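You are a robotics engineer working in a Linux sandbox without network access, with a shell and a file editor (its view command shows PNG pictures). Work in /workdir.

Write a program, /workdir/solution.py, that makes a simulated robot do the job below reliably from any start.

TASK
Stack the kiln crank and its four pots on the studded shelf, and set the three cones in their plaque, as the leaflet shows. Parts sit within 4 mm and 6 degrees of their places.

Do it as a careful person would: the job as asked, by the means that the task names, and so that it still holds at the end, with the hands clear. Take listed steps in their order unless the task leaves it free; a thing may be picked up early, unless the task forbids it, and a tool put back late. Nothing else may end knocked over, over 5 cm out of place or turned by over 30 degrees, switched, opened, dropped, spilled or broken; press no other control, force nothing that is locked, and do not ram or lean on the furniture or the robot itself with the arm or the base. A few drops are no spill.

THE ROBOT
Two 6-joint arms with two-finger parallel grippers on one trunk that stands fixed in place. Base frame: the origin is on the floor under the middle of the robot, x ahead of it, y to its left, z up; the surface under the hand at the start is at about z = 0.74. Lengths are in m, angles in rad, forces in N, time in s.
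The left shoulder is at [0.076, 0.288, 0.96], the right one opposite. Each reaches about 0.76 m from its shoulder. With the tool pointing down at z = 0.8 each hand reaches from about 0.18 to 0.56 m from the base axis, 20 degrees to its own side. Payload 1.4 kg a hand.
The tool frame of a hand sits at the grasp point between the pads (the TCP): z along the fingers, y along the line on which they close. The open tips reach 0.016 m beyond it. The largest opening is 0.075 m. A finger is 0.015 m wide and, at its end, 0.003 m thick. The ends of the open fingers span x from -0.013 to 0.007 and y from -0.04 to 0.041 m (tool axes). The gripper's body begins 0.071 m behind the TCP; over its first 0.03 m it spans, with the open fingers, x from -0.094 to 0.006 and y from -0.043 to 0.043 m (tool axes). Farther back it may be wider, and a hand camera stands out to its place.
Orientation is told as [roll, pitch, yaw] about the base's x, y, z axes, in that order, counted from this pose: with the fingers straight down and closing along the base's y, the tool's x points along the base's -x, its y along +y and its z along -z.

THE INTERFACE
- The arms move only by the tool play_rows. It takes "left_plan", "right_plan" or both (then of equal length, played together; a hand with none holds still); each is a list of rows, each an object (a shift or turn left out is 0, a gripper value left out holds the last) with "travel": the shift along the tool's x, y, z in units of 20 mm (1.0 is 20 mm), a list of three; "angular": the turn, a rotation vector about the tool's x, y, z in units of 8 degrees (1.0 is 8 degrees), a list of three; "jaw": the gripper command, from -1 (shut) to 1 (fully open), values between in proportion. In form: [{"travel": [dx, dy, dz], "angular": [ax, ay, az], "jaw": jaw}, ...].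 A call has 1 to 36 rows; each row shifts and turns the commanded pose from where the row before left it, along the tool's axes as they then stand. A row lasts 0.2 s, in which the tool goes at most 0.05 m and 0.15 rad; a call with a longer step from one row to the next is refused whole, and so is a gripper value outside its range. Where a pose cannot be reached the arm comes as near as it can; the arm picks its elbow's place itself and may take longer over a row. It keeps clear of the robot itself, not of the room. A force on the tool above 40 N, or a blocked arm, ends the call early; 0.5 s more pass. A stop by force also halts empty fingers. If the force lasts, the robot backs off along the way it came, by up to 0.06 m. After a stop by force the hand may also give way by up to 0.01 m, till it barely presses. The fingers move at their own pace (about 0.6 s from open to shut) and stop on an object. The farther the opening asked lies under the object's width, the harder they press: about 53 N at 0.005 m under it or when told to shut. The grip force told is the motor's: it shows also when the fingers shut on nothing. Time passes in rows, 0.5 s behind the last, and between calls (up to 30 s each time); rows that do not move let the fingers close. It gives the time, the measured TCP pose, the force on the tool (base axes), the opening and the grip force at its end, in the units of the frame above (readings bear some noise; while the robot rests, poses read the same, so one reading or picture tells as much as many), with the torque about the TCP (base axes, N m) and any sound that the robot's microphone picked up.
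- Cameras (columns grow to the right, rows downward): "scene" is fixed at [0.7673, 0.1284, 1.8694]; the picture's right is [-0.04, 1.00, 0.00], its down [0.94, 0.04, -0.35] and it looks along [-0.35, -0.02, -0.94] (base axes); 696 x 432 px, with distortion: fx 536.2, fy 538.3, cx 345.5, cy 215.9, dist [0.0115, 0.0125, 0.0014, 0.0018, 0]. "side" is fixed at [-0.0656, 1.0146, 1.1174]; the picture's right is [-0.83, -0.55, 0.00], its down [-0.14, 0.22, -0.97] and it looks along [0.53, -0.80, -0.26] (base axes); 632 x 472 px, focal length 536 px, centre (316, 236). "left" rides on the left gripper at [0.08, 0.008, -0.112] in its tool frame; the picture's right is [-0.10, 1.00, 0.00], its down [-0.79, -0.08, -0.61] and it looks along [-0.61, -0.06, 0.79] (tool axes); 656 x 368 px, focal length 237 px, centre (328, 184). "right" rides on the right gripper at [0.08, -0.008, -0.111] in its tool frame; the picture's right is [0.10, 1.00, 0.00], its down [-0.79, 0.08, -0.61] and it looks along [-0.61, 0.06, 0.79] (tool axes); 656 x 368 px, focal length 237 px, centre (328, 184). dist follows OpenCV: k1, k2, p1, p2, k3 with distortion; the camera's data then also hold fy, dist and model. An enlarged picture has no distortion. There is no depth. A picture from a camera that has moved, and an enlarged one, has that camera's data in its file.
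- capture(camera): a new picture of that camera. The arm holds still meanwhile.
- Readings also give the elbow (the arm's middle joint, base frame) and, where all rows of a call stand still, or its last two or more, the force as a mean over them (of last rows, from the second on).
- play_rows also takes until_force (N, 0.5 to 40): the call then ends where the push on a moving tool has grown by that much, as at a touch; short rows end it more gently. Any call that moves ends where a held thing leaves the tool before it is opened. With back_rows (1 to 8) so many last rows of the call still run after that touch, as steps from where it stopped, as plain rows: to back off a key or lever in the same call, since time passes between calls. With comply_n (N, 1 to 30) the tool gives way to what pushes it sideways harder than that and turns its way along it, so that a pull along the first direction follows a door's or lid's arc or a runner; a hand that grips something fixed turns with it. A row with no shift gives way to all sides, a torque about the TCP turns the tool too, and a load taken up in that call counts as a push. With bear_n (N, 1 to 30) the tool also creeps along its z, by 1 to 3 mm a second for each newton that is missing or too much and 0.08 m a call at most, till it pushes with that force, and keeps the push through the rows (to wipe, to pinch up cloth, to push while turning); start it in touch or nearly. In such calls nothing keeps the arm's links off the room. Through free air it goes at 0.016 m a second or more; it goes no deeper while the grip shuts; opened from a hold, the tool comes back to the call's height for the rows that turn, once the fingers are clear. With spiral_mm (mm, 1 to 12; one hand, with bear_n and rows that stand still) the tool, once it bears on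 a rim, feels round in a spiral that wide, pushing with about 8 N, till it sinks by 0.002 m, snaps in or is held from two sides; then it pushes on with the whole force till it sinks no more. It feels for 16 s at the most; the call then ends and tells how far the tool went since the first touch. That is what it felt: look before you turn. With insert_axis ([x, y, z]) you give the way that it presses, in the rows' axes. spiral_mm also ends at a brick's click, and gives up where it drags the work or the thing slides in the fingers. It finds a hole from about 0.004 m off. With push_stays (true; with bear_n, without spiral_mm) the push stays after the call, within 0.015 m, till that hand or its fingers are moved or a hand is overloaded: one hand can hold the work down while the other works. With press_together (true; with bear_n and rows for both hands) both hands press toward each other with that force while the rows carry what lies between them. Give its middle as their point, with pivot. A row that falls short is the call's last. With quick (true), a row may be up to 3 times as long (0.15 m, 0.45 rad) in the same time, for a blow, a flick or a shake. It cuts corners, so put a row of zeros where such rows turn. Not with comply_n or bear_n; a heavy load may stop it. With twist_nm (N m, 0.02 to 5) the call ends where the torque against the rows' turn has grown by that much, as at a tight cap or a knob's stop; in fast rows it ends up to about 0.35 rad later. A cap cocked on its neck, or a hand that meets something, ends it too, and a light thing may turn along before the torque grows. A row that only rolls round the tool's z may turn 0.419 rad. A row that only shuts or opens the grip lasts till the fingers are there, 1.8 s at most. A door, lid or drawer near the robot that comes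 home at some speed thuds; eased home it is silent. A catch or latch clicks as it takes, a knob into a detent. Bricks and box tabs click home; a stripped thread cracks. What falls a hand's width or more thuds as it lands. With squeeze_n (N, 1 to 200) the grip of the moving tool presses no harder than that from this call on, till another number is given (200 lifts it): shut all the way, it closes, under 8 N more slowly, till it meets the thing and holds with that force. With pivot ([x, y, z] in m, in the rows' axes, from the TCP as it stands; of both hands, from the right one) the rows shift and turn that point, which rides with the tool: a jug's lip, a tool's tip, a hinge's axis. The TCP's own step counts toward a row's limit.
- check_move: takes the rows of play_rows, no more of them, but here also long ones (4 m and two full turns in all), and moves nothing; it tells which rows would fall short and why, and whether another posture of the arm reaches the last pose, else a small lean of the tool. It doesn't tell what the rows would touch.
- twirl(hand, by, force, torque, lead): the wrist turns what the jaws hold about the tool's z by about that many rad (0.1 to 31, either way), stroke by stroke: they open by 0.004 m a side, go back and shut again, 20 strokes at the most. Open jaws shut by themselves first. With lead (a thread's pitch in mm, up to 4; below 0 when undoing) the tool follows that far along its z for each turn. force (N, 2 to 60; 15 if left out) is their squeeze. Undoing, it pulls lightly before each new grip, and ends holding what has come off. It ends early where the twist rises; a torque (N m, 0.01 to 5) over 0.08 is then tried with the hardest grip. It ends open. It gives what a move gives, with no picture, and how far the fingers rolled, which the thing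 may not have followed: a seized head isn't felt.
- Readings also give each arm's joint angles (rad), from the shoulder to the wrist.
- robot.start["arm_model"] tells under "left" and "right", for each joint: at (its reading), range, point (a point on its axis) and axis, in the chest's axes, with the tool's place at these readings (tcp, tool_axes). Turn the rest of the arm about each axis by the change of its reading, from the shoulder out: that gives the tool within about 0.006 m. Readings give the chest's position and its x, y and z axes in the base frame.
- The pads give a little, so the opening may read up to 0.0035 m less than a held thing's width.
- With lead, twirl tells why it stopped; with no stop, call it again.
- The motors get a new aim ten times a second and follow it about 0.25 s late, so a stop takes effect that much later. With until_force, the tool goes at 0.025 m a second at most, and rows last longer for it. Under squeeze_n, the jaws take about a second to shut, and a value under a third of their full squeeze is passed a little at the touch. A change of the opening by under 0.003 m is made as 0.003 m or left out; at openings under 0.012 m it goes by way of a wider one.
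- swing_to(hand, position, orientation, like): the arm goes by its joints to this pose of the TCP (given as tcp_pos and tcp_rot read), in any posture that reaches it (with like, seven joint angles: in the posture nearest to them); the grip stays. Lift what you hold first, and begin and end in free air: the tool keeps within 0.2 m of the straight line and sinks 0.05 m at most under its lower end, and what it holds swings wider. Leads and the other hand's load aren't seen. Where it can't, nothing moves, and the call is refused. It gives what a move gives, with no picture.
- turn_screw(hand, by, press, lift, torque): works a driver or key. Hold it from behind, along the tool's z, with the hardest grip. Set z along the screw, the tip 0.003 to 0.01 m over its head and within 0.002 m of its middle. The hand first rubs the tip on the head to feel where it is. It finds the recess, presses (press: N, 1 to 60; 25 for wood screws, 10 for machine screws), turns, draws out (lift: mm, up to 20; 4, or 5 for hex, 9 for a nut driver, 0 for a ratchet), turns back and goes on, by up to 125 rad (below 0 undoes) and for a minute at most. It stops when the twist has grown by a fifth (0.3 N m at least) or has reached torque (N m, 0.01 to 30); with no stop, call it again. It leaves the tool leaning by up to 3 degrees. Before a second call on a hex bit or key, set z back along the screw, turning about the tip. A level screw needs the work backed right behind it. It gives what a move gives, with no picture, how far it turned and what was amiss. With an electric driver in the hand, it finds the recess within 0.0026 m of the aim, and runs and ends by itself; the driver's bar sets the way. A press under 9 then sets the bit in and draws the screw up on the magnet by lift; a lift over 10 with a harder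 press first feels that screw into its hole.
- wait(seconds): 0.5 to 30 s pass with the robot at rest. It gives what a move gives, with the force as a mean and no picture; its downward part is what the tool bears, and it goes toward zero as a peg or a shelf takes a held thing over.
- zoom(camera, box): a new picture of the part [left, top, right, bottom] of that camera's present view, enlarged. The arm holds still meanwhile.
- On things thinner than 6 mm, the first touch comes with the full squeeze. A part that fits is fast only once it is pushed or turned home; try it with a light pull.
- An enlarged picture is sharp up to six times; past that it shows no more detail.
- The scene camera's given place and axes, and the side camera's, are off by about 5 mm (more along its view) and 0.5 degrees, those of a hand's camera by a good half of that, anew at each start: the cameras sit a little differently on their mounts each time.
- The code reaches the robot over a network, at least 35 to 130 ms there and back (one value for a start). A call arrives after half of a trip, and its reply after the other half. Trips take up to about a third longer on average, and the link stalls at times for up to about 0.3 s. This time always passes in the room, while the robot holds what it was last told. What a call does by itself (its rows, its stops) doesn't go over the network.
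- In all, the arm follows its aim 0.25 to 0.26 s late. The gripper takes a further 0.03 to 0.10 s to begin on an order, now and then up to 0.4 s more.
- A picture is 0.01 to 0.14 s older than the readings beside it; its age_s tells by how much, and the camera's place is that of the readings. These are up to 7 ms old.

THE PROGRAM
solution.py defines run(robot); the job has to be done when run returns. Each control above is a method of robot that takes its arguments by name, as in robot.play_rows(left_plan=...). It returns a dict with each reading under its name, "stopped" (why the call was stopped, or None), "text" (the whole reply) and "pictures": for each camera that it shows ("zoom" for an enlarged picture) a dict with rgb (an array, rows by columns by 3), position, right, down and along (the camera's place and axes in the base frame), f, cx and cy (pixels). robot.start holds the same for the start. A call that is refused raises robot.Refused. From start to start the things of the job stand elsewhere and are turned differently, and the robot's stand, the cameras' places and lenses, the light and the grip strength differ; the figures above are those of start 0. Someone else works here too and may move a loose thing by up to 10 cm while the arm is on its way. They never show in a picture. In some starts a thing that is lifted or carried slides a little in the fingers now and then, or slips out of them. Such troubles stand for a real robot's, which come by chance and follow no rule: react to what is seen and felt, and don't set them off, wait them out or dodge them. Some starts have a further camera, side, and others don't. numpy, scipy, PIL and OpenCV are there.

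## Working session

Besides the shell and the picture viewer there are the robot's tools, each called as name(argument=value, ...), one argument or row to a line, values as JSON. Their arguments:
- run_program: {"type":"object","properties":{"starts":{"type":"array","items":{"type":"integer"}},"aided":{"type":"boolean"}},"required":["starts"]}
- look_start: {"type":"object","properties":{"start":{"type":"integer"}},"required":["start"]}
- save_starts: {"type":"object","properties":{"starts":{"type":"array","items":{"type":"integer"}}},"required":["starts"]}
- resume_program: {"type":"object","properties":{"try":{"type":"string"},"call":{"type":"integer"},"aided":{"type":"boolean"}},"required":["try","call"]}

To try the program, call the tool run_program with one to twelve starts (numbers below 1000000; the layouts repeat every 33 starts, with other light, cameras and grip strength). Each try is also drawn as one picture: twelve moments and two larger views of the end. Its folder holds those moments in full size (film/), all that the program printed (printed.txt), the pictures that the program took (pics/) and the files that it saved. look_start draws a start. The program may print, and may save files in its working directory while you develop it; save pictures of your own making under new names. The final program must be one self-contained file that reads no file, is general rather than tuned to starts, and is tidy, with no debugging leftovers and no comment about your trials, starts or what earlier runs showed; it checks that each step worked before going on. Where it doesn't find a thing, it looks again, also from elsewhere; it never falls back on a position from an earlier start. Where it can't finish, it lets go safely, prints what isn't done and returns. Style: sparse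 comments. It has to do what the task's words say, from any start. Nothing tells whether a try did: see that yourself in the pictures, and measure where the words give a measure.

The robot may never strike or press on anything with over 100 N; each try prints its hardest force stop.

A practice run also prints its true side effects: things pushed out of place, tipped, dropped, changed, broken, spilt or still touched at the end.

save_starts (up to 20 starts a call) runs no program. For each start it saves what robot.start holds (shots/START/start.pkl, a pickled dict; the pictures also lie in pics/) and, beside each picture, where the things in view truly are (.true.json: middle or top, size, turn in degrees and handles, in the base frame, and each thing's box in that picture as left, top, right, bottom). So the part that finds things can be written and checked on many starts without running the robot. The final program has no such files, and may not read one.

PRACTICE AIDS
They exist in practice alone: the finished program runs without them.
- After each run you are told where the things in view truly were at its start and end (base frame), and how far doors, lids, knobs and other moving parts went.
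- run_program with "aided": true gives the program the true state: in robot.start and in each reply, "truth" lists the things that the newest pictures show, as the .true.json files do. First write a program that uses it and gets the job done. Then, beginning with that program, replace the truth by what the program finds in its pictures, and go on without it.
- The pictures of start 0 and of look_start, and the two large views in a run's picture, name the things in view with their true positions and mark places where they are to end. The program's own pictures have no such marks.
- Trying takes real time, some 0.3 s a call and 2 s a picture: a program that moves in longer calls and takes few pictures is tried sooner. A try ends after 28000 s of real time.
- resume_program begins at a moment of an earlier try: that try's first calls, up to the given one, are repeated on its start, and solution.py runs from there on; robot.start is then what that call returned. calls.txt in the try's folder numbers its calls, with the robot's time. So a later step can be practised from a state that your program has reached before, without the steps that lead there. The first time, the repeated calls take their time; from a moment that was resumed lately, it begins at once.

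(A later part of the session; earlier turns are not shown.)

```bash
cd /workdir && cat src/job.py
```

```text
from sight import *
from contextlib import suppress

GUIDES = {'tall': 0.0082, 'short': 0.0084, 'setter': PEG, **dict.fromkeys(CONES, 0.0159 - SOCKET)}
LEVELS = (('blue', 'tall', 0.07), ('pink', 'short', 0.04), ('green', 'short', 0.04))
PLAQUE_AT = (0, -0.1025, SHELF_TOP)


def sits(body, goal, slack):
    """Whether a body stands in a place."""
    off = body.p - goal.p
    turn = wrap(body.yaw - goal.yaw, PERIODS[body.kind]) if body.kind in PERIODS else 0
    return math.hypot(*off[:2]) < slack and abs(off[2]) < 0.002 and body.lean < 0.08 and abs(turn) < 25 * slack


def leaflet(room, studs, skip):
    """The leaflet's places up to its first unfinished level, each with the part that fills it or None."""
    shelf, steps = room.one('shelf'), []
    if shelf is None:
        return [(Body('shelf', SHAPES['shelf'], TABLE * UP), None)]

    def step(kind, places, R):
        goals = [Body(kind, SHAPES[kind], p, R) for p in places]
        there = [(b, 0.01 if room.over(b, skip) else 0.006) for b in room.all(kind) if b not in skip]
        parts = [next((b for b, slack in there if sits(b, g, slack)), None) for g in goals]
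        steps.extend(zip(goals, parts))
        return all(parts) and parts

    z, hub, pegs = SHELF_TOP, shelf.p, shelf.at(studs)
    for pot, pillar, height in LEVELS:
        potted = step(pot, [toward((hub + shelf.p) / 2, shelf.at(z * UP), 0)], shelf.R)
        pillars = step(pillar, [toward(p, shelf.at(s + z * UP), 0.0006) for p, s in zip(pegs, studs)], shelf.R)
        if not (potted and pillars):
            return steps
        z, pegs = z + height, np.array([b.at(height * UP) for b in pillars])
        turn = sum(np.cross(s, shelf.local(p))[2] for p, s in zip(pegs, studs)) / (3 * RING ** 2)
        setter = step('setter', [toward(pegs.mean(0), shelf.at(z * UP), 0.0004)], shelf.R @ rz(turn))
        if not setter:
            return steps
        z, hub = z + PLATE, setter[0].p
    if step('yellow', [toward((hub + shelf.p) / 2, shelf.at(z * UP), 0)], shelf.R):
        for plaque in step('plaque', [shelf.at(PLAQUE_AT)], shelf.R) or ():
            for kind, at in zip(CONES, SOCKETS['plaque']):
                step(kind, [plaque.at(at)], plaque.R)
    return steps


class Job:
    def __init__(self, robot):
        self.arms = [Arm(robot, hand) for hand in SIDE]
        self.sight = Sight(robot, self.arms)
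        self.room = self.sight.room
        self.robot, self.busy, self.move, self.studs = robot, self.arms[0], None, None
        self.rests, self.shunned, self.placed, self.amiss, self.shaken = {}, [], [], set(), set()

    def other(self, arm):
        return self.arms[arm is self.arms[0]]

    def park(self, arm):
        """Takes an arm aside, out of the scene camera's way."""
        if arm not in self.rests:
            eye = self.sight.eye.p
            rays = lifted(spots_in(self.room.area, 0.03), TABLE) - eye
            rays /= np.linalg.norm(rays, axis=1)[:, None]

            def shade(q):
                balls = arm.balls(q[None], OPEN)[1][0, 2 * len(PADS) - 3:]
                off = balls[:, :3] - eye
                near = (off ** 2).sum(1) - (rays @ off.T) ** 2 < (balls[:, 3] + 0.015) ** 2
                return near.any(1).mean() + 0.015 * np.linalg.norm(q - arm.q) + 0.1 * arm.pose(q)[0][0]

            self.rests[arm] = sorted((q for q in arm.havens() if q[0] * SIDE[arm.hand] > 0.3), key=shade)
        for q in self.rests[arm]:
            if np.abs(q - arm.q).max() < 0.06:
                return
            clear = self.room.sweep_gaps(arm, [q], arm.width, None)[1][0] > 0.019
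            path = clear and self.room.route(arm, q, self.other(arm), arm.width)
            if path:
                return arm.follow(path)
        raise Trouble(f'the {arm.hand} arm has no way out')

    def travel(self, arm, q):
        """Moves an arm to a posture if there is a free way."""
        self.park(self.other(arm))
        path = self.room.route(arm, q, self.other(arm), arm.width)
        if path:
            self.busy = arm
            arm.follow(path)
        return bool(path)

    def narrow(self, arm, width):
        """Brings the empty fingers closer together, where nothing stands between them."""
        wide = arm.width
        for q in [arm.q] + arm.detours(arm.q) + arm.havens():
            clear = self.room.sweep_gaps(arm, [q] * 5, np.linspace(width, wide, 5), None)[1].min() > 0.005
            if clear and (q is arm.q or self.travel(arm, q)):
                arm.grip(width)
                if arm.width < width + 0.004:
                    return
                arm.grip(wide)
                break
        raise Trouble(f'the {arm.hand} fingers are not free')

    def go(self, arm, q, width=None):
        """Brings an arm to a posture, and its empty fingers to an opening."""
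        self.park(self.other(arm))
        self.busy = arm
        if width is not None and width < arm.width - 0.002:
            self.narrow(arm, width)
        if not self.travel(arm, q):
            raise Trouble(f'the {arm.hand} arm has no free way')
        if width is not None and width > arm.width + 0.002:
            arm.grip(width)

    def peer(self, arm, spots, weights):
        """Looks at points from a good place; returns the fit and how well each point was seen."""
        for q, seen in self.sight.vantages(arm, spots, weights)[:6]:
            if self.travel(arm, q):
                return self.sight.look(arm), seen
        return None, np.zeros(len(spots))

    def begin(self):
        """Maps the table and lets each arm find itself in that map."""
        sight, room = self.sight, self.room
        for arm in self.arms[::-1]:
            self.park(arm)
        sight.survey()
        spots = lifted(spots_in(room.area, 0.03), TABLE + 0.02)
        unseen = np.ones(len(spots))
        for arm in self.arms:
            sight.find_mount(arm)
            good = 0
            for _ in range(7):
                known = np.exp(-(cdist(spots, [b.p for b in room.bodies] + [[9, 9, 9]]) / 0.06) ** 2).sum(1)
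                fit, seen = self.peer(arm, spots, unseen * (0.3 + np.minimum(known, 2)))
                unseen *= 1 - (0.8 if fit else 0.4) * seen
                if fit:
                    sight.scan(fit.views[0], list(sight.missing()), blockers=fit.riders)
                    good += 1
                if good == 3:
                    break
            else:
                raise Trouble(f'the {arm.hand} camera shows nothing known')
        room.furnish(room.corner, np.mean([arm.x[PART['base']][:3] for arm in self.arms], 0))

    def review(self):
        """Looks for what is missing, and for what is not where it was."""
        sight, room = self.sight, self.room
        spots = lifted(spots_in(room.area, 0.025), TABLE + 0.02)
        unseen, against = np.ones(len(spots)), {}
        for attempt in range(12):
            if not sight.suspects and not sight.missing():
                sight.lost = []
                return
            suspects = list(sight.suspects)
            if attempt == 0:
                fit = sight.look(self.busy)
            elif attempt == 1:
                for arm in (self.busy, self.other(self.busy)):
                    self.park(arm)
                fit = sight.overview()
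            else:
                hints = [b.p + 0.02 * UP for b in suspects]
                pts = np.vstack([spots] + hints)
                near = np.exp(-(cdist(spots, hints + [b.p for b in sight.lost] + [[9, 9, 9]]) / 0.12) ** 2).sum(1)
                weights = np.r_[unseen * (0.05 + near), [40] * len(hints)]
                arm = max((a for a in self.arms if a.held is None),
                          key=lambda a: weights @ np.exp(-(cdist(pts, [arm_root(a.hand)])[:, 0] / 0.4) ** 2))
                fit, seen = self.peer(arm, pts, weights)
                unseen *= 1 - 0.8 * seen[:len(spots)]
            if fit:
                for body in suspects if attempt or fit.support()[0] > 0.4 else ():
                    share, count = fit.support([body])
                    against[body] = against.get(body, 0) + count * (count > 15 and share < 0.4)
                    if body in sight.suspects and against[body] > 65:
                        sight.lose(body)
                if attempt:
                    sight.recall(fit.views[0], fit.riders)
                sight.scan(fit.views[0], list(sight.missing()), blockers=fit.riders)
                sight.scan_fallen(fit.views[0], fit.riders)
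        sight.suspects.clear()

    def check(self, arm, focus, target=None):
        """A close look that has to agree with the map."""
        fit = self.sight.look(arm, focus, target) or self.sight.look(arm, focus, target)
        if fit is None:
            raise Trouble(f'the {arm.hand} camera does not show what was expected')
        for body in self.sight.suspects:
            if np.linalg.norm(body.p - arm.tool()[0]) < 0.1 + body.shape.radius:
                raise Trouble(f'the {body.kind} is not where it was')
        return fit

    def pick(self, move):
        take, body, planned = move.take, move.body, move.body.copy()
        arm, grasp, up = take.arm, take.grasp, rise_for(body) * UP
        p, R = take.tool_at(body)
        self.go(arm, arm.joints(p + up, R), grasp.openings[0])

        def sight_on():
            body.doubt = standing_doubt(body, 0.002, 0.03)
            self.check(arm, [body], body)
            if np.linalg.norm(body.p - planned.p) > 0.005 or np.linalg.norm(log(body.R @ planned.R.T)) > 0.2:
                raise Trouble(f'the {body.kind} has shifted')
            return take.tool_at(body)

        p, R = sight_on()
        arm.shift(p + 0.7 * up, R)
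        arm.settle(p + 0.7 * up, R, 0.002, 0.005)
        arm.shift(p + 0.005 * UP, R)
        p, R = sight_on()
        arm.settle(p, R, 0.0012, 0.0012)
        arm.grip(0, grasp.squeeze)
        if abs(arm.width - grasp.width + 0.001) > 0.004:
            found = arm.width
            arm.grip(grasp.openings[0])
            raise Trouble(f'the fingers closed to {found:.3f} m on the {body.kind}')
        arm.hold(body)
        arm.centre(rz(take.spin) @ grasp.point, rz(take.spin) @ grasp.poses[1][1][:, 1])
        arm.bearing = True
        self.amiss.discard(body)
        arm.shift(arm.tool()[0] + up, R)
        self.check(arm, [body])

    def place(self, give, seat):
        arm, body, load, planned = give.arm, give.arm.held, give.arm.load, seat().p
        guide, aside = GUIDES.get(body.kind, 0.0) * (seat().p[2] > TABLE + 0.001), np.zeros(3)

        def over(height):
            goal = seat()
            return arm.tool_for(goal.p + height * UP + aside, goal.R @ rz(give.spin))

        def sight_on():
            for near in self.room.all('plaque', *CONES) if body.kind in CONES else ():
                near.doubt = np.maximum(near.doubt, standing_doubt(near, 0.001, 0.01))
            self.check(arm, [body, seat()])
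            if np.linalg.norm(arm.load[0] - load[0]) > 0.005 or np.linalg.norm(log(arm.load[1] @ load[1].T)) > 0.1:
                raise Trouble(f'the {body.kind} has slid in the fingers')
            if np.linalg.norm(seat().p - planned) > 0.008:
                raise Trouble(f'the place for the {body.kind} has shifted')

        def lower(attempt):
            for depth in (0.004, 0.006) if guide else ():
                arm.shift(*over(guide - depth), pace=0.15, gain=0)
                if body.p[2] - seat().p[2] > guide - depth + 0.0035 and (attempt < 3 or body.kind in CONES):
                    return False
            arm.shift(*over(0), pace=0.15, gain=0)
            if body.kind in PILLARS + CONES:
                for depth in (0.001, 0.002):
                    if body.p[2] - seat().p[2] > 0.0009:
                        arm.shift(*over(-depth), pace=0.15, gain=0)
            else:
                arm.bearing = False  # the hand would spring up if it let go of a weight
                arm.shift(*over(-0.002 if guide else -0.0007), pace=0.15, gain=0)
            off = body.p - seat().p
            if guide:
                return off[2] < (0.005 if body.kind in CONES else 0.002)
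            return off[2] < (0.007 if attempt else 0.002) and math.hypot(*off[:2]) < 0.0015 + 0.0004 * attempt

        self.go(arm, arm.joints(*over(RISE)))
        sight_on()
        hover = guide + (0.006 if body.kind == 'plaque' else 0.003)
        for attempt, beyond in enumerate((0, -0.0017, 0.0017, 0, -0.0033, 0.0033)):
            aside = unit((body.p - arm.eye().p) * [1, 1, 0]) * beyond * (guide > 0)
            arm.shift(*over(hover + 0.006))
            sight_on()
            loaded = arm.droop
            if arm.settle(*over(hover), 0.0007 if body.kind in CONES else 0.001, 0.0015, arm.load[0])[2] > -0.0025:
                loaded = arm.droop
            if lower(attempt):
                break
            arm.droop, arm.bearing = loaded, True
        else:
            raise Trouble(f'the {body.kind} does not go home')
        body.p[2], body.R = seat().p[2], rz(body.yaw)
        arm.release(give.grasp.openings[1])
        body.doubt = standing_doubt(body, 0.0015, 0.02)
        self.placed.append(body)
        p, R = arm.tool()
        arm.shift(p + RISE * UP, R)
        self.check(arm, [body], body)

    def steps(self):
        shelf = self.room.one('shelf')
        if shelf is not None and self.studs is None:
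            self.studs = sorted(STUDS, key=lambda s: -shelf.at(s)[0])
        return leaflet(self.room, self.studs, [*self.sight.carried(), *self.amiss])

    def loose(self):
        """The placed parts that no peg or socket holds, each with whether it seems well within its tolerance."""
        found = {}
        for goal, part in self.steps():
            if part is not None and (part.kind in POTS or part.kind == 'plaque' and not self.room.over(part)):
                hemmed = (part not in self.placed[-1:]) + (len(self.room.over(part)) > 1)
                slack = 0.002 + 0.0004 * self.placed.count(part) + 0.0006 * hemmed
                found[part] = sits(part, goal, min(slack, 0.0036))
        return found

    def inspect(self, part):
        """Measures a placed part from close by; one that two looks find off its place is marked to be set anew."""
        spots, against = part.at(part.shape.corners * [1.1, 1.1, 0.95] + 0.002 * UP), 0

        def lookouts():
            if np.linalg.norm(self.busy.tool()[0] - part.p) < 0.12:
                yield self.busy
            found = [(seen.mean(), arm, q) for arm in self.arms for q, seen in self.sight.vantages(arm, spots, np.ones(len(spots)))]
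            for _, arm, q in sorted(found, key=lambda f: -f[0])[:12:3]:
                if self.travel(arm, q):
                    yield arm

        for arm in lookouts():
            part.doubt = standing_doubt(part, 0.002, 0.03)
            fit = self.sight.look(arm, [part], part)
            share, count = fit.support([part]) if fit else (0, 0)
            if count > 60:
                if share > 0.5 and self.loose().get(part):
                    return
                against += 1
                if against == 2:
                    return self.amiss.add(part)

    def deliver(self, arm, index):
        """Sets the held part in its place in the leaflet, or else on the table to be taken anew."""
        body, move, goal = arm.held, self.move, self.steps()[index][0]
        grasp = move.take.grasp.as_held(arm.load)

        def seat():
            now = self.steps()
            if len(now) <= index:
                raise Trouble('the stack has come apart')
            return now[index][0]

        def options():
            if move.goal.p[2] > TABLE + 0.001 and goal.kind == body.kind and move.setbacks < 3:
                yield seat
            spots = free_spots(self.room, body, lambda spots: 3 * np.linalg.norm(spots - home.p, axis=1), home.yaw)
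            for spot in spots:
                yield lambda: spot

        home = move.goal if move.goal.p[2] < TABLE + 0.001 else move.origin
        for option in options():
            for give in stances(self.room, arm, option(), [grasp], RISE, [body], True, 0.0).values():
                if option is seat and body.kind in ('setter', 'yellow'):
                    self.shaken.update(b for b in self.loose() if body.kind == 'yellow' or not self.room.over(b, [body]))
                return self.place(give, option)
        raise Trouble(f'there is no place for the {body.kind}')

    def advance(self):
        """Takes or sets one part toward the leaflet's next open place; returns False when there is none."""
        room, shelf = self.room, self.room.one('shelf')
        if shelf is None:
            raise Trouble('the shelf was not found')
        holder = next((arm for arm in self.arms if arm.held is not None), None)
        for part, good in self.loose().items() if holder is None else ():
            if not good or part in self.shaken:
                self.shaken.discard(part)
                self.inspect(part)
        steps = self.steps()
        index = next((k for k, (_, part) in enumerate(steps) if part is None), None)
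        if index is None:
            return False
        if holder:
            self.deliver(holder, index)
            return True
        goal, seated = steps[index][0], [part for _, part in steps]
        strays = [b for b in room.over(shelf) if b not in seated and b.kind not in ('plaque', *CONES)]
        top = max(strays, key=lambda b: b.p[2], default=None)
        bodies = [b for b in room.all(goal.kind) if b not in seated and not (b in self.amiss and room.over(b))]
        self.move = plan_aside(room, self.arms, top) if top and top not in bodies else None
        if self.move is None and bodies:
            self.move = plan_move(room, self.arms, bodies, goal, self.shunned, self.placed)
        if self.move is None:
            self.placed, self.amiss = [*self.amiss, *self.placed], set()
            raise Trouble(f'no arm can bring a {goal.kind} part to its place')
        self.pick(self.move)
        return True

    def recover(self):
        """After a setback: finds out what the hands hold, and lifts the busy one clear."""
        reply = self.robot.wait(seconds=1.5)
        for arm in self.arms:
            arm.read(reply)
            if arm.held is not None and arm.width < EMPTY:
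                self.sight.lose(arm.held)
                arm.held = None
        if self.move is not None:
            self.move.setbacks += 1
            self.shunned = self.shunned[-3:] + [self.move.take]
        arm = self.busy
        p, R = arm.tool()
        for height in (0.08, 0.06, 0.04, 0.025) if p[2] < TABLE + 0.26 else ():
            path = arm.rough_joints(p + np.linspace(0, height, 7)[:, None] * UP, R)
            if within(path, 0.02).all():
                gaps = self.room.sweep_gaps(arm, path, arm.width, self.other(arm))[1]
                if gaps.min() > min(gaps[0] - 0.002, 0.002):
                    return arm.shift(p + height * UP, R)

    def confirm(self):
        """A last look from above, with the hands clear."""
        for arm in (self.busy, self.other(self.busy)):
            self.park(arm)
        self.sight.overview()
        self.review()
        return self.unfinished() is None

    def unfinished(self):
        """The kind of the first part that is not in its place."""
        return next((goal.kind for goal, part in self.steps() if part is None), None)

    def work(self):
        """Goes on till the job is done, or till setbacks pile up with no headway."""
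        begun, troubled, setbacks, furthest = False, False, 0, 0
        for _ in range(160):
            try:
                if troubled:
                    troubled = False
                    self.recover()
                if not begun:
                    self.begin()
                    begun = True
                self.review()
                if not self.advance() and self.confirm():
                    return
                seated = sum(part is not None for _, part in self.steps())
                setbacks, furthest = setbacks * (seated <= furthest), max(furthest, seated)
            except Trouble as trouble:
                print('Setback:', trouble)
                troubled, setbacks = True, setbacks + 1
                if setbacks > 10:
                    return

    def let_go(self, arm):
        """Leaves what a hand still holds on the nearest clear spot, or else on whatever lies below."""
        body = arm.held
        grasp = self.move.take.grasp.as_held(arm.load)
        for spot in free_spots(self.room, body, lambda spots: np.linalg.norm(spots - body.p, axis=1), body.yaw):
            for give in stances(self.room, arm, spot, [grasp], RISE, [body], True, 0.0).values():
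                with suppress(Trouble):
                    self.place(give, lambda: spot)
                if arm.held is None:
                    return
        with suppress(Trouble):
            p, R = arm.tool()
            arm.shift(p - (body.at(body.shape.corners)[:, 2].min() - TABLE) * UP, R, pace=0.15, until_force=6)
        arm.release(grasp.openings[0])

    def finish(self):
        """Empties the hands and takes them clear."""
        for arm in (self.busy, self.other(self.busy)):
            with suppress(Trouble):
                if arm.held is not None:
                    self.let_go(arm)
            with suppress(Trouble):
                self.park(arm)


def run(robot):
    job = Job(robot)
    job.work()
    job.finish()
    kind = job.unfinished()
    print(f'Not done: the {kind} part is not in its place, nor what follows it in the leaflet.' if kind else 'Done.')
```

```bash
cd /workdir && cat src/sight.py src/find.py
```

```text
from plan import *
from itertools import permutations, product

SURE = 0.55
FLOOR = doubt_of(0.0004, 0.0003, 0.004, 0.004)
PLAY = np.array([0.0012, 0.0006, 0.0004, 0.008, 0.008, 0.025])  # how a held part may lie off its grip
CONE_PLAY = np.array([0.0003, 0.0015, 0.0004, 0.015, 0.04, 0.008])
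SLIDES = grid((0.018, 0.001), 0, 0, 0, 0, (0.45, 0.03))
FAR_SLIDES = grid((0.03, 0.0015), (0.012, 0.002), 0, 0, 0, (0.9, 0.05))
LOST, SOCKET = 0.015, 0.0051
SOCKETS = {'rack': [(x, 0.002, SOCKET) for x in (-0.036, 0, 0.036)], 'plaque': [(x, 0.002, SOCKET) for x in (-0.028, 0, 0.028)]}
FLIPS = {'rack': (0, 0, 0), 'plaque': (0, 0, 0), **dict.fromkeys(CONES, (0, -0.004, 0))}
UPRIGHT = (0.0, np.eye(3))
RESTS = {
    'setter': [UPRIGHT],
    'plaque': [UPRIGHT, (0.015, FLAT), (0.015, FLAT.T), (0.0159, OVER)],
    **{k: [UPRIGHT, (SHAPES[k].radius, FLAT)] for k in PILLARS},
    **{k: [UPRIGHT, (SHAPES[k].radius, FLAT), (SHAPES[k].height, OVER)] for k in POTS},
    **dict.fromkeys(CONES, [UPRIGHT, (0.0043, rx(-math.pi / 2 - 0.04))]),
}


def zoom_box(lens, middle, times):
    """The box of an enlarged picture round a pixel."""
    size = lens[2]
    half = size / times / 2
    middle = np.clip(middle, half, size - half)
    return [int(round(v)) for v in np.r_[middle - half, middle + half]]


def pixels_in(lens, eye, pts):
    c = (pts - eye.p) @ eye.R
    return lens[1] + lens[0] * c[..., :2] / np.maximum(c[..., 2:], 1e-3)


def toward(p, ideal, reach):
    """A point moved a little toward where it would ideally be."""
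    off = (ideal - p) * [1, 1, 0]
    return np.r_[(p + off * min(1, reach / (np.linalg.norm(off) + 1e-9)))[:2], ideal[2]]


def blur_of(root):
    """The doubt of a camera's direction."""
    return np.linalg.norm(root[3:], axis=1).max()


def grip_twists(arm):
    """Twists of the held body: shifts downward, outward and across the pads, and turns about those ways."""
    p, R = arm.tool()
    out = unit(np.cross(R[:, 1], UP))
    ways = np.c_[np.cross(R[:, 1], out), out, R[:, 1]]
    return np.block([[ways, np.cross(ways.T, arm.held.p - p).T], [np.zeros((3, 3)), ways]])


class Sight:
    """Keeps the room's bodies and the arms' faults in step with the cameras."""

    def __init__(self, robot, arms):
        self.robot, self.arms, self.scene = robot, arms, robot.start['pictures']['scene']
        self.eye = eye_of(self.scene)
        self.room = Room(find_corner(View(self.scene, self.eye)))
        self.suspects, self.lost = set(), []

    def picture(self, camera, box=None):
        if box is None:
            return self.robot.capture(camera=camera)['pictures'][camera]
        return self.robot.zoom(camera=camera, box=box)['pictures']['zoom']

    def steady_picture(self, arm):
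        """A picture from a hand's camera, taken once the arm has stopped creeping."""
        for _ in range(3):
            picture, (p, R) = self.picture(arm.hand), fk(arm.hand, arm.q)
            if np.linalg.norm(p + R @ arm.camera[0] - picture['position']) < 0.002:
                break
            arm.read(self.robot.wait(seconds=1))
        return picture

    def mosaic(self):
        """The table in the scene camera, pieced together from enlarged pictures."""
        lens, area = lens_of(self.scene), self.room.area + [-0.03, 0.03]
        spots = spots_in(area, 0.02)
        uv = pixels_in(lens, self.eye, np.vstack([lifted(spots, TABLE), lifted(spots, TABLE + 0.09)]))
        uv = uv[((uv > 0) & (uv < lens[2])).all(1)]
        times = float(np.clip((self.eye.p[2] - TABLE) / lens[0] / 0.0009, 1.5, 6))
        low, span, tile = uv.min(0), np.ptp(uv, axis=0), lens[2] / times * 0.9
        f, centre = lens[0] * times, (lens[1] - low) * times
        rgb = np.zeros((int(span[1] * times), int(span[0] * times), 3), np.uint8)
        for cell in np.unique((uv - low) // tile, axis=0):
            part = self.picture('scene', zoom_box(lens, low + (cell + 0.5) * tile, times))
            k = f / part['f']
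            M = np.c_[k * np.eye(2), centre - 0.5 - k * (np.array([part['cx'], part['cy']]) - 0.5)]
            cv2.warpAffine(np.ascontiguousarray(part['rgb'][:, :, :3]), M, rgb.shape[1::-1], rgb, cv2.INTER_LINEAR,
                           cv2.BORDER_TRANSPARENT)
        return View({'rgb': rgb, 'f': f, 'cx': centre[0], 'cy': centre[1]}, self.eye)

    def survey(self):
        """The first map, from the scene camera."""
        view = self.mosaic()
        for kinds, least in ((('shelf', 'setter'), 0.35), (COUNTS, SURE)):
            self.room.bodies = []
            self.scan(view, kinds, least)
            loose = {b: spread_of(standing_doubt(b, 0.02, 0.05)) for b in self.room.bodies}
            Fit([view], self.room.bodies, loose, spread_of(doubt_of(0.002, 0.012, 0.008, 0.002))).settle()
        self.room.furnish(find_corner(view), np.zeros(3))

    def carried(self):
        return [arm.held for arm in self.arms]

    def missing(self):
        counts = {**COUNTS, **dict.fromkeys(CONES, 1)}
        return {kind: n - len(self.room.all(kind)) for kind, n in counts.items() if n > len(self.room.all(kind))}

    def admit(self, body):
        body.doubt = standing_doubt(body, 0.002, 0.03)
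        self.room.bodies.append(body)

    def suspect(self, bodies):
        """Marks bodies as maybe gone; one with a stack on it cannot be."""
        self.suspects.update(b for b in bodies if b.kind in SOCKETS or not self.room.over(b, self.carried()))

    def lose(self, body):
        cones = [b for b in self.room.over(body, self.carried()) if b.kind in CONES and body.kind in SOCKETS]
        for gone in [body] + cones:
            self.room.bodies.remove(gone)
            self.suspects.discard(gone)
            self.lost.append(gone)

    def overview(self):
        """The scene camera's view, lined up with the map; marks the bodies that it doesn't show."""
        view, bodies = self.mosaic(), self.room.bodies
        fit = Fit([view], bodies, {b: spread_of(b.doubt) for b in bodies}, spread_of(doubt_of(0.002, 0.004, 0.003, 0.002)))
        fit.settle()
        self.suspect(b for b in bodies for share, count in [fit.support([b])] if share < 0.25 and count > 20)
        return fit

    def recall(self, view, blockers):
        """Takes back the lost bodies that a view shows where they were."""
        for body in (b.copy() for b in self.lost if b.kind in self.missing()):
            clear = not any(overlap(body, b) or math.dist(body.p, b.p) < 0.005 for b in self.room.bodies)
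            if clear and judge(view, body, self.room.bodies + list(blockers), 0.004) > SURE:
                self.admit(body)

    def scan_fallen(self, view, blockers):
        """Adds the missing bodies that a view shows in any way that they can rest, on the table or on the stack."""
        room = self.room
        levels = [(TABLE, room.area)] + [(b.p[2] + top, b.p[:2, None] + [-r, r]) for kind, top, r in
                                         (('shelf', SHELF_TOP, 0.15), ('setter', PLATE, 0.06)) for b in room.all(kind)]
        for kind in set(self.missing()) - {'shelf', 'rack'}:
            found = [f for z, area in levels for height, R in RESTS[kind]
                     for f in search(view, kind, area, room.bodies + list(blockers), 1, Body(kind, SHAPES[kind], (z + height) * UP, R))]
            score, body = max(found, key=lambda f: f[0], default=(0, None))
            if score > SURE + 0.1:
                self.admit(body)
                self.suspects.add(body)

    def scan(self, view, kinds, least=SURE, blockers=()):
        """Adds the missing bodies of these kinds that a view shows."""
        room = self.room
        for kind in kinds:
            count = self.missing().get(kind, 0)
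            if count and kind not in CONES:
                for score, body in search(view, kind, room.area, room.bodies + list(blockers), count)[:count]:
                    if score > least:
                        self.admit(body)
        if room.one('rack') and set(kinds) & set(self.missing()) & set(CONES) or 'rack' in kinds and room.one('rack'):
            self.scan_cones(view, room.one('rack'), blockers)

    def scan_cones(self, view, rack, blockers):
        """Tells the cones in the rack by colour, and which way round they stand."""
        room, kinds, options = self.room, [k for k in CONES if k in self.missing()], []
        for turn in (0, math.pi) if kinds else ():
            holder = rack.copy(R=rack.R @ rz(turn))
            free = [p for p in holder.at(SOCKETS['rack']) if all(np.linalg.norm(p - b.p) > 0.015 for b in room.all(*CONES))]
            order = max(permutations(free, min(len(kinds), len(free))),
                        key=lambda ps: sum(likeness(view, k, p + PROBES[k]).mean() for k, p in zip(kinds, ps)))
            cones = [Body(k, SHAPES[k], p, holder.R) for k, p in zip(kinds, order)]
            scores = [judge(view, b, room.bodies + cones + list(blockers), 0.003, 0.1) for b in cones]
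            options.append((sum(scores), holder.R, [b for b, score in zip(cones, scores) if score > 0.4]))
        if options:
            _, R, cones = max(options, key=lambda o: o[0])
            rack.R = R if len(cones) > 1 else rack.R
            for body in cones:
                self.admit(body)

    def find_mount(self, arm):
        """Learns how the hand camera sits from the fingers' edges."""
        eye = Eye(*arm.lens_pose())
        view = View(self.picture(arm.hand, zoom_box(arm.lens, arm.lens[1], 2)), eye)
        eye.p = eye.p + UP
        root = np.diag(SIZES[PART['mount']])
        fit = Fit([view], [Body('fingers', make_finger_edges(arm.width), UP)], {}, root, gap=2)
        fit.sweep(eye, grid((0.01, 0.001), (0.007, 0.001), (0.01, 0.001), 0, 0, 0), 4)
        if fit.settle((6, 5, 4, 3, 2, 2)).support()[0] < 0.4:
            return False
        arm.learn(np.eye(len(arm.x))[PART['mount']], root, fit.twist(eye), fit.covariance(eye))
        return True

    def align(self, arm, view, root):
        """Fits the map and what the hand holds to a view from the hand's camera."""
        arm.carry()
        eye, held, (p, R) = view.eye, arm.held, arm.tool()
        riders = [Body('gripper', make_gripper(arm.width), p, R)]
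        bodies = [b for b in self.room.bodies if np.linalg.norm(b.p - eye.p) < 0.55]
        loose = {b: spread_of(b.doubt) for b in bodies}
        if held is not None:
            loose[held] = grip_twists(arm) * (CONE_PLAY if held.kind in CONES else PLAY)
            riders.append(held)
        fit = Fit([view], bodies, loose, root, riders[:1], riders, gap=3)
        if held is not None:
            fit.anchor(held, p + R @ arm.gripped[0], R @ arm.gripped[1])
        if blur_of(root) > LOST:
            fit.sweep(eye, grid(0, 0, 0, *[(0.12, 0.02)] * 3), 6)
            fit.sweep(eye, grid(*[(0.024, 0.012)] * 2, (0.012, 0.012), *[(0.04, 0.02)] * 3), 5)
        if blur_of(root) > 0.006:
            fit.sweep(eye, grid(*[(0.006, 0.006)] * 3, *[(0.03, 0.01)] * 3), 3)
        return fit.settle((6, 5, 4, 3, 2))

    def chase(self, fit, body, wanted):
        """Tries a standing body the other way round, and a little way off if it is wanted or fits badly."""
        share, count = fit.support([body])
        if count <= 30 and not wanted or np.linalg.norm(body.p - fit.eye.p) > 0.28:
            return
        if body.kind in FLIPS and body.lean < 0.1 and body.p[2] < TABLE + 0.01 and (wanted or body.kind == 'rack' and count > 60):
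            fit.leap(body, np.r_[body.R @ FLIPS[body.kind], math.pi * UP][None], 0.05)
        turn = (0.3, min(0.1, 0.0015 / body.shape.radius)) if body.doubt[5] else 0
        twists = grid(*[(0.026 if body.kind in POTS else 0.012, 0.0012)] * 2, 0, 0, 0, turn)
        if wanted:
            fit.leap(body, twists, 0.06)
        elif share < 0.45:
            fit.leap(body, twists, 0.25 if count > 60 else 0.4, spread_of(standing_doubt(body, 0.002, 0.03)))

    def look(self, arm, focus=(), target=None):
        """Corrects the arm, what it holds and the bodies in view from its camera; a focus is also seen enlarged."""
        picture = self.steady_picture(arm)
        eye, root, J = arm.expect()
        fit, held = self.align(arm, View(picture, eye), root), arm.held
        standing = [b for b in fit.bodies if b is not held]
        for body in standing if blur_of(root) < LOST else ():
            self.chase(fit, body, body is target)
        if focus:
            uv = pixels_in(arm.lens, eye, np.vstack([b.at(b.shape.corners) for b in focus]))
            times = float(np.clip((arm.lens[2] / (np.ptp(uv, axis=0) + 16)).min(), 1.6, 4))
            box = zoom_box(arm.lens, (uv.min(0) + uv.max(0)) / 2, times)
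            fit.views.append(View(self.picture(arm.hand, box), eye))
            fit.again((6, 4, 3, 2))
        slid = held is not None and fit.leap(held, SLIDES @ grip_twists(arm).T, 0.1)
        if held is not None and fit.support([held])[0] < 0.45:
            slid |= fit.leap(held, FAR_SLIDES @ grip_twists(arm).T, 0.2)
        astray = [b for b in standing for share, count in [fit.support([b])]
                  if share < 0.35 and count > 30 and np.linalg.norm(b.p - eye.p) < 0.4]
        if astray:
            fit.without(astray)
        share, count = fit.support([b for b in standing if b not in astray])
        proven = share >= 0.5 and count >= 60 * (1 + len(astray))
        if not proven and (blur_of(root) > LOST or len(astray) > 2 or (count >= 60 and share < 0.45)):
            fit.undo()
            return None
        arm.learn(J, root, fit.twist(eye), fit.covariance(eye))
        if held is not None:
            arm.hold(held, slid)
        self.suspect(astray)
        for body in standing:
            share, count = fit.support([body])
            if share > 0.55 and count > 15:
                self.suspects.discard(body)
                body.doubt = np.maximum(np.sqrt(np.diag(fit.covariance(body))), FLOOR) * (body.doubt > 0)
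        self.socket([b for b in standing if b.kind in CONES and b.lean < 0.1])
        return fit

    def socket(self, cones):
        """A cone cannot stand far from the middle of its socket, nor turned in it."""
        for holder in self.room.all(*SOCKETS):
            for cone, at in product(cones, holder.at(SOCKETS[holder.kind])):
                turn = wrap(cone.yaw - holder.yaw, PERIODS[cone.kind])
                if np.linalg.norm(cone.p - at) < 0.004 and (abs(turn) < 0.3 or holder.kind == 'plaque'):
                    cone.p, cone.R = toward(at, cone.p, 0.0005), rz(cone.yaw - turn + np.clip(turn, -0.03, 0.03))

    def vantages(self, arm, spots, weights):
        """Postures from which the hand camera sees most of these points, best first, with what each one sees."""
        az, r, z, tilt, roll = (a.ravel() for a in np.meshgrid(
            np.arange(-1.4, 1.5, 0.2), (0.16, 0.23, 0.3, 0.38, 0.46), (0.88, 0.94, 1.01), (-0.3, 0.0, 0.3), (-0.9, 0.0, 0.9)))
        R = rz(az) @ ry(-tilt) @ rz(roll) @ R0
        p = arm_root(arm.hand) * [1, 1, 0] + np.c_[r * np.cos(az), r * np.sin(az), z]
        q = arm.rough_joints(p, R)
        usable = within(q, 0.1)
        p, R, q = p[usable], R[usable], q[usable]
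        at, axes = arm.lens_pose()
        c = (spots - (p + R @ at)[:, None]) @ (R @ axes)
        uv = arm.lens[1] + arm.lens[0] * c[..., :2] / np.maximum(c[..., 2:], 1e-3)
        far = np.linalg.norm(c, axis=2)
        seen = ((uv > 25) & (uv < arm.lens[2] - 25)).all(2) * np.clip((0.55 - far) / 0.25, 0, 1)
        found, blocks = [], [b for b in self.room.bodies if b.p[2] > TABLE + 0.01]
        best = np.argsort(-seen @ weights)[:120]
        best = best[self.room.sweep_gaps(arm, q[best], OPEN, None)[1] > 0.018][:25] if len(best) else best
        for k in best:
            gripper = Body('gripper', make_gripper(arm.width), p[k], R[k])
            found.append((q[k], seen[k] * ~hidden(Eye(p[k] + R[k] @ at, R[k] @ axes), spots, blocks + [gripper])))
        return sorted(found, key=lambda f: -f[1] @ weights)
from vision import *

# Log red/green, log blue/green and log green, all against the table's: middles and spreads.
TINTS = {
    'shelf': ((0.28, -0.26, 0.25), (0.06, 0.07, 0.3)),
    'setter': ((0.41, -0.49, 0.1), (0.06, 0.09, 0.35)),
    'plaque': ((0.33, -0.38, 0.1), (0.06, 0.08, 0.35)),
    'rack': ((0.35, -0.43, 0.15), (0.06, 0.09, 0.35)),
    'blue': ((0.135, -0.09, 0.1), (0.045, 0.06, 0.3)),
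    'green': ((0.16, -0.32, -0.12), (0.045, 0.08, 0.45)),
    'pink': ((0.37, -0.19, -0.08), (0.07, 0.05, 0.45)),
    'yellow': ((0.29, -0.42, 0.08), (0.055, 0.11, 0.42)),
    'short': ((0.3, -0.33, -0.65), (0.07, 0.11, 0.55)),
    'tall': ((0.74, -0.87, -0.8), (0.13, 0.3, 0.55)),
    'red': ((1.15, -0.65, -1.1), (0.3, 0.25, 0.7)),
    'teal': ((-0.55, -0.3, -0.7), (0.35, 0.2, 0.7)),
    'purple': ((0.7, 0.25, -1.1), (0.3, 0.25, 0.7)),
}
COUNTS = {'shelf': 1, 'setter': 3, 'rack': 1, 'plaque': 1, 'pink': 1, 'green': 1, 'yellow': 1, 'blue': 1, 'tall': 3,
          'short': 6}
BENCH = np.array([0.42, 1.08])
FALLEN = 0.4
POTS, PILLARS, CONES = ('blue', 'pink', 'green', 'yellow'), ('tall', 'short'), ('red', 'teal', 'purple')
PERIODS = {'shelf': 2 * math.pi, 'rack': 2 * math.pi, 'plaque': 2 * math.pi, 'setter': 2 * math.pi / 3,
           **dict.fromkeys(CONES, 2 * math.pi / 3)}
PROBES = {
    'shelf': lifted(np.vstack([[0, 0], oblong(0.09, 0.103, (0, -0.022)), polygon(0.09, 8, 0, (0, -0.022))]), 0.016),
    'setter': lifted(np.vstack([[0, 0]] + [polygon(r, 3, THIRDS[0]) for r in (0.04, 0.058, 0.083)]
                               + [polygon(0.022, 3, -THIRDS[0])]), PLATE),
    'plaque': lifted(np.vstack([oblong(0.014, 0.009), oblong(0.04, 0.01)]), 0.0159),
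    'rack': lifted(np.vstack([oblong(0.018, 0.015), oblong(0.05, 0.015), oblong(0.05, 0.005)]), 0.0158),
    'blue': np.vstack([lifted(polygon(0.0248, 7, 100 * z), z) for z in (0.056, 0.052)]),
    **dict.fromkeys(('pink', 'green'), np.vstack([lifted(polygon(0.0258, 7, 75 * z), z) for z in (0.024, 0.018)])),
    'yellow': lifted(polygon(0.025, 12), 0.032),
    'tall': np.vstack([lifted(polygon(0.008, 3, 20 * z), z) for z in (0.008, 0.035, 0.066)] + [[0, 0, 0.085]]),
    'short': np.vstack([lifted(polygon(0.008, 3, 30 * z), z) for z in (0.008, 0.022, 0.036)] + [[0, 0, 0.055]]),
    **dict.fromkeys(CONES, np.outer([0.02, 0.028, 0.036, 0.044, 0.052], UP)),
}


def likeness(view, kind, pts):
    """How much the picture has the colour of this kind at these points."""
    uv = view.project(pts)
    tint = lookup(view.tint(), uv)
    far = sum(((tint[..., k] - middle) / spread) ** 2 for k, (middle, spread) in enumerate(zip(*TINTS[kind])))
    return np.exp(-0.35 * far) * view.inside(uv, 0)


def spots_in(area, step):
    xs, ys = (np.arange(a, b, step) for a, b in area)
    return np.stack(np.meshgrid(xs, ys, indexing='ij'), -1).reshape(-1, 2)


def find_corner(view):
    """The table's near right corner, from where its blue begins and ends."""
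    step = 0.002
    xs, ys = np.arange(0.05, 0.8, step), np.arange(-0.7, 1.0, step)
    uv = view.project(np.stack(np.broadcast_arrays(xs[:, None], ys[None], TABLE), -1))
    tint = lookup(view.tint(), uv)
    top = np.where(view.inside(uv, 0), np.clip((tint[..., 1] - tint[..., 0] + 0.3) / 0.15, 0, 1), np.nan)

    def rises(field):
        change = np.nan_to_num(field[8:] - field[:-8]).mean(1)
        return np.convolve(change, np.hanning(9), 'same')

    near = xs[4 + rises(top[xs < 0.5][:, (ys > -0.3) & (ys < 0.7)]).argmax()]
    across, width = rises(top[(xs > near) & (xs < near + BENCH[0])].T), round(BENCH[1] / step)
    return np.array([near, ys[4 + (across[:-width] - across[width:]).argmax()]])


def proposals(view, kind, area, rest, count):
    """The likeliest places and turns by colour alone; rest is the part's pose on a level at the origin."""
    period = PERIODS.get(kind, 0) if rest.R[2, 2] > 0.9 else 2 * math.pi
    probes, size = rest.at(PROBES[kind]), SHAPES[kind].radius
    step = 0.0025 if size < 0.04 else 0.005
    spots = lifted(spots_in(area, step), 0.0)
    if period:
        hub = probes.mean(0) * UP + lifted(polygon(0.012, 4), 0.0) * (size > 0.04)
        spots = spots[likeness(view, kind, spots[:, None] + hub).max(1) > 0.2]
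    yaws = np.arange(0, period, 0.13) if period else [0.0]
    scores = np.array([likeness(view, kind, spots[:, None] + probes @ rz(a).T).mean(1) for a in yaws])
    best, turn, found = scores.max(0), scores.argmax(0), []
    while len(found) < count and len(best) and best.max() > 0.25:
        k = best.argmax()
        found.append(rest.copy(spots[k] + rz(yaws[turn[k]]) @ rest.p, rz(yaws[turn[k]]) @ rest.R))
        best[np.linalg.norm(spots - spots[k], axis=1) < max(0.6 * size, 0.012)] = 0
    return found


def standing_doubt(body, shift, turn):
    """The doubt of a body that rests on a level; an upright round one has no turn."""
    return doubt_of(shift, turn=turn * (body.kind in PERIODS or FALLEN < body.lean < 2.7))


def judge(view, body, others, span=0.008, swing=0.12):
    """Fits a body that rests on a level to one view; returns how well its edges and colour agree."""
    pixel = np.linalg.norm(body.p - view.eye.p) / view.f
    view = view.around(body.at(body.shape.corners), 12 + 1.5 * span / pixel)
    if view is None:
        return 0.0
    doubt = standing_doubt(body, 0.01, 0.05 + swing)
    fit = Fit([view], [body], {body: spread_of(doubt)}, spread_of(doubt_of()), others, gap=max(2.0, 0.002 / pixel, 0.04 * body.shape.radius / pixel))
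    if not fit.traces:
        return 0.0
    step = max(0.0015, pixel)
    turn = (swing, min(0.12, step / body.shape.radius)) if doubt[5] else 0
    fit.sweep(body, grid((span, step), (span, step), 0, 0, 0, turn), min(step / pixel, 6))
    share, count = fit.settle((5, 3, 2)).support()
    tint = np.sort(likeness(view, body.kind, body.at(PROBES[body.kind])))
    return share * count / (count + 4) * min(1.0, 0.3 + 1.4 * tint[len(tint) // 4:].mean())


def overlap(a, b):
    """Whether two bodies would stand in each other."""
    def enters(one, other):
        pts = other.local(one.at(np.vstack([PROBES[one.kind]] + [0.005 * UP] * (one.kind in POTS))))
        return min(s.depth(pts).min() for s in other.shape.solids) < -0.002

    return enters(a, b) or enters(b, a)


def search(view, kind, area, others, count=1, rest=None):
    """Sightings of a kind in an area, best first, as (score, body)."""
    rest = rest or Body(kind, SHAPES[kind], TABLE * UP)
    found = []
    for body in proposals(view, kind, area, rest, 2 * count + 4):
        if any(overlap(body, b) for b in others if b.kind in PROBES):
            continue
        options = [body]
        if kind in ('shelf', 'rack', 'plaque') or rest.R[2, 2] < 0.9:
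            middle = body.at((0, -0.0222 * (kind == 'shelf'), body.shape.height / 2))
            for a in (1, 2, 3) if kind == 'shelf' else (2,):
                turn = rz(a * math.pi / 2)
                options.append(body.copy(middle + turn @ (body.p - middle), turn @ body.R))
        span = 0.018 if kind == 'shelf' else 0.008
        found.append(max(((judge(view, b, others, span), b) for b in options), key=lambda f: f[0]))
    kept = []
    for score, body in sorted(found, key=lambda f: -f[0]):
        if not any(overlap(body, b) for b in others + [b for _, b in kept] if b.kind in PROBES):
            kept.append((score, body))
    return kept
```

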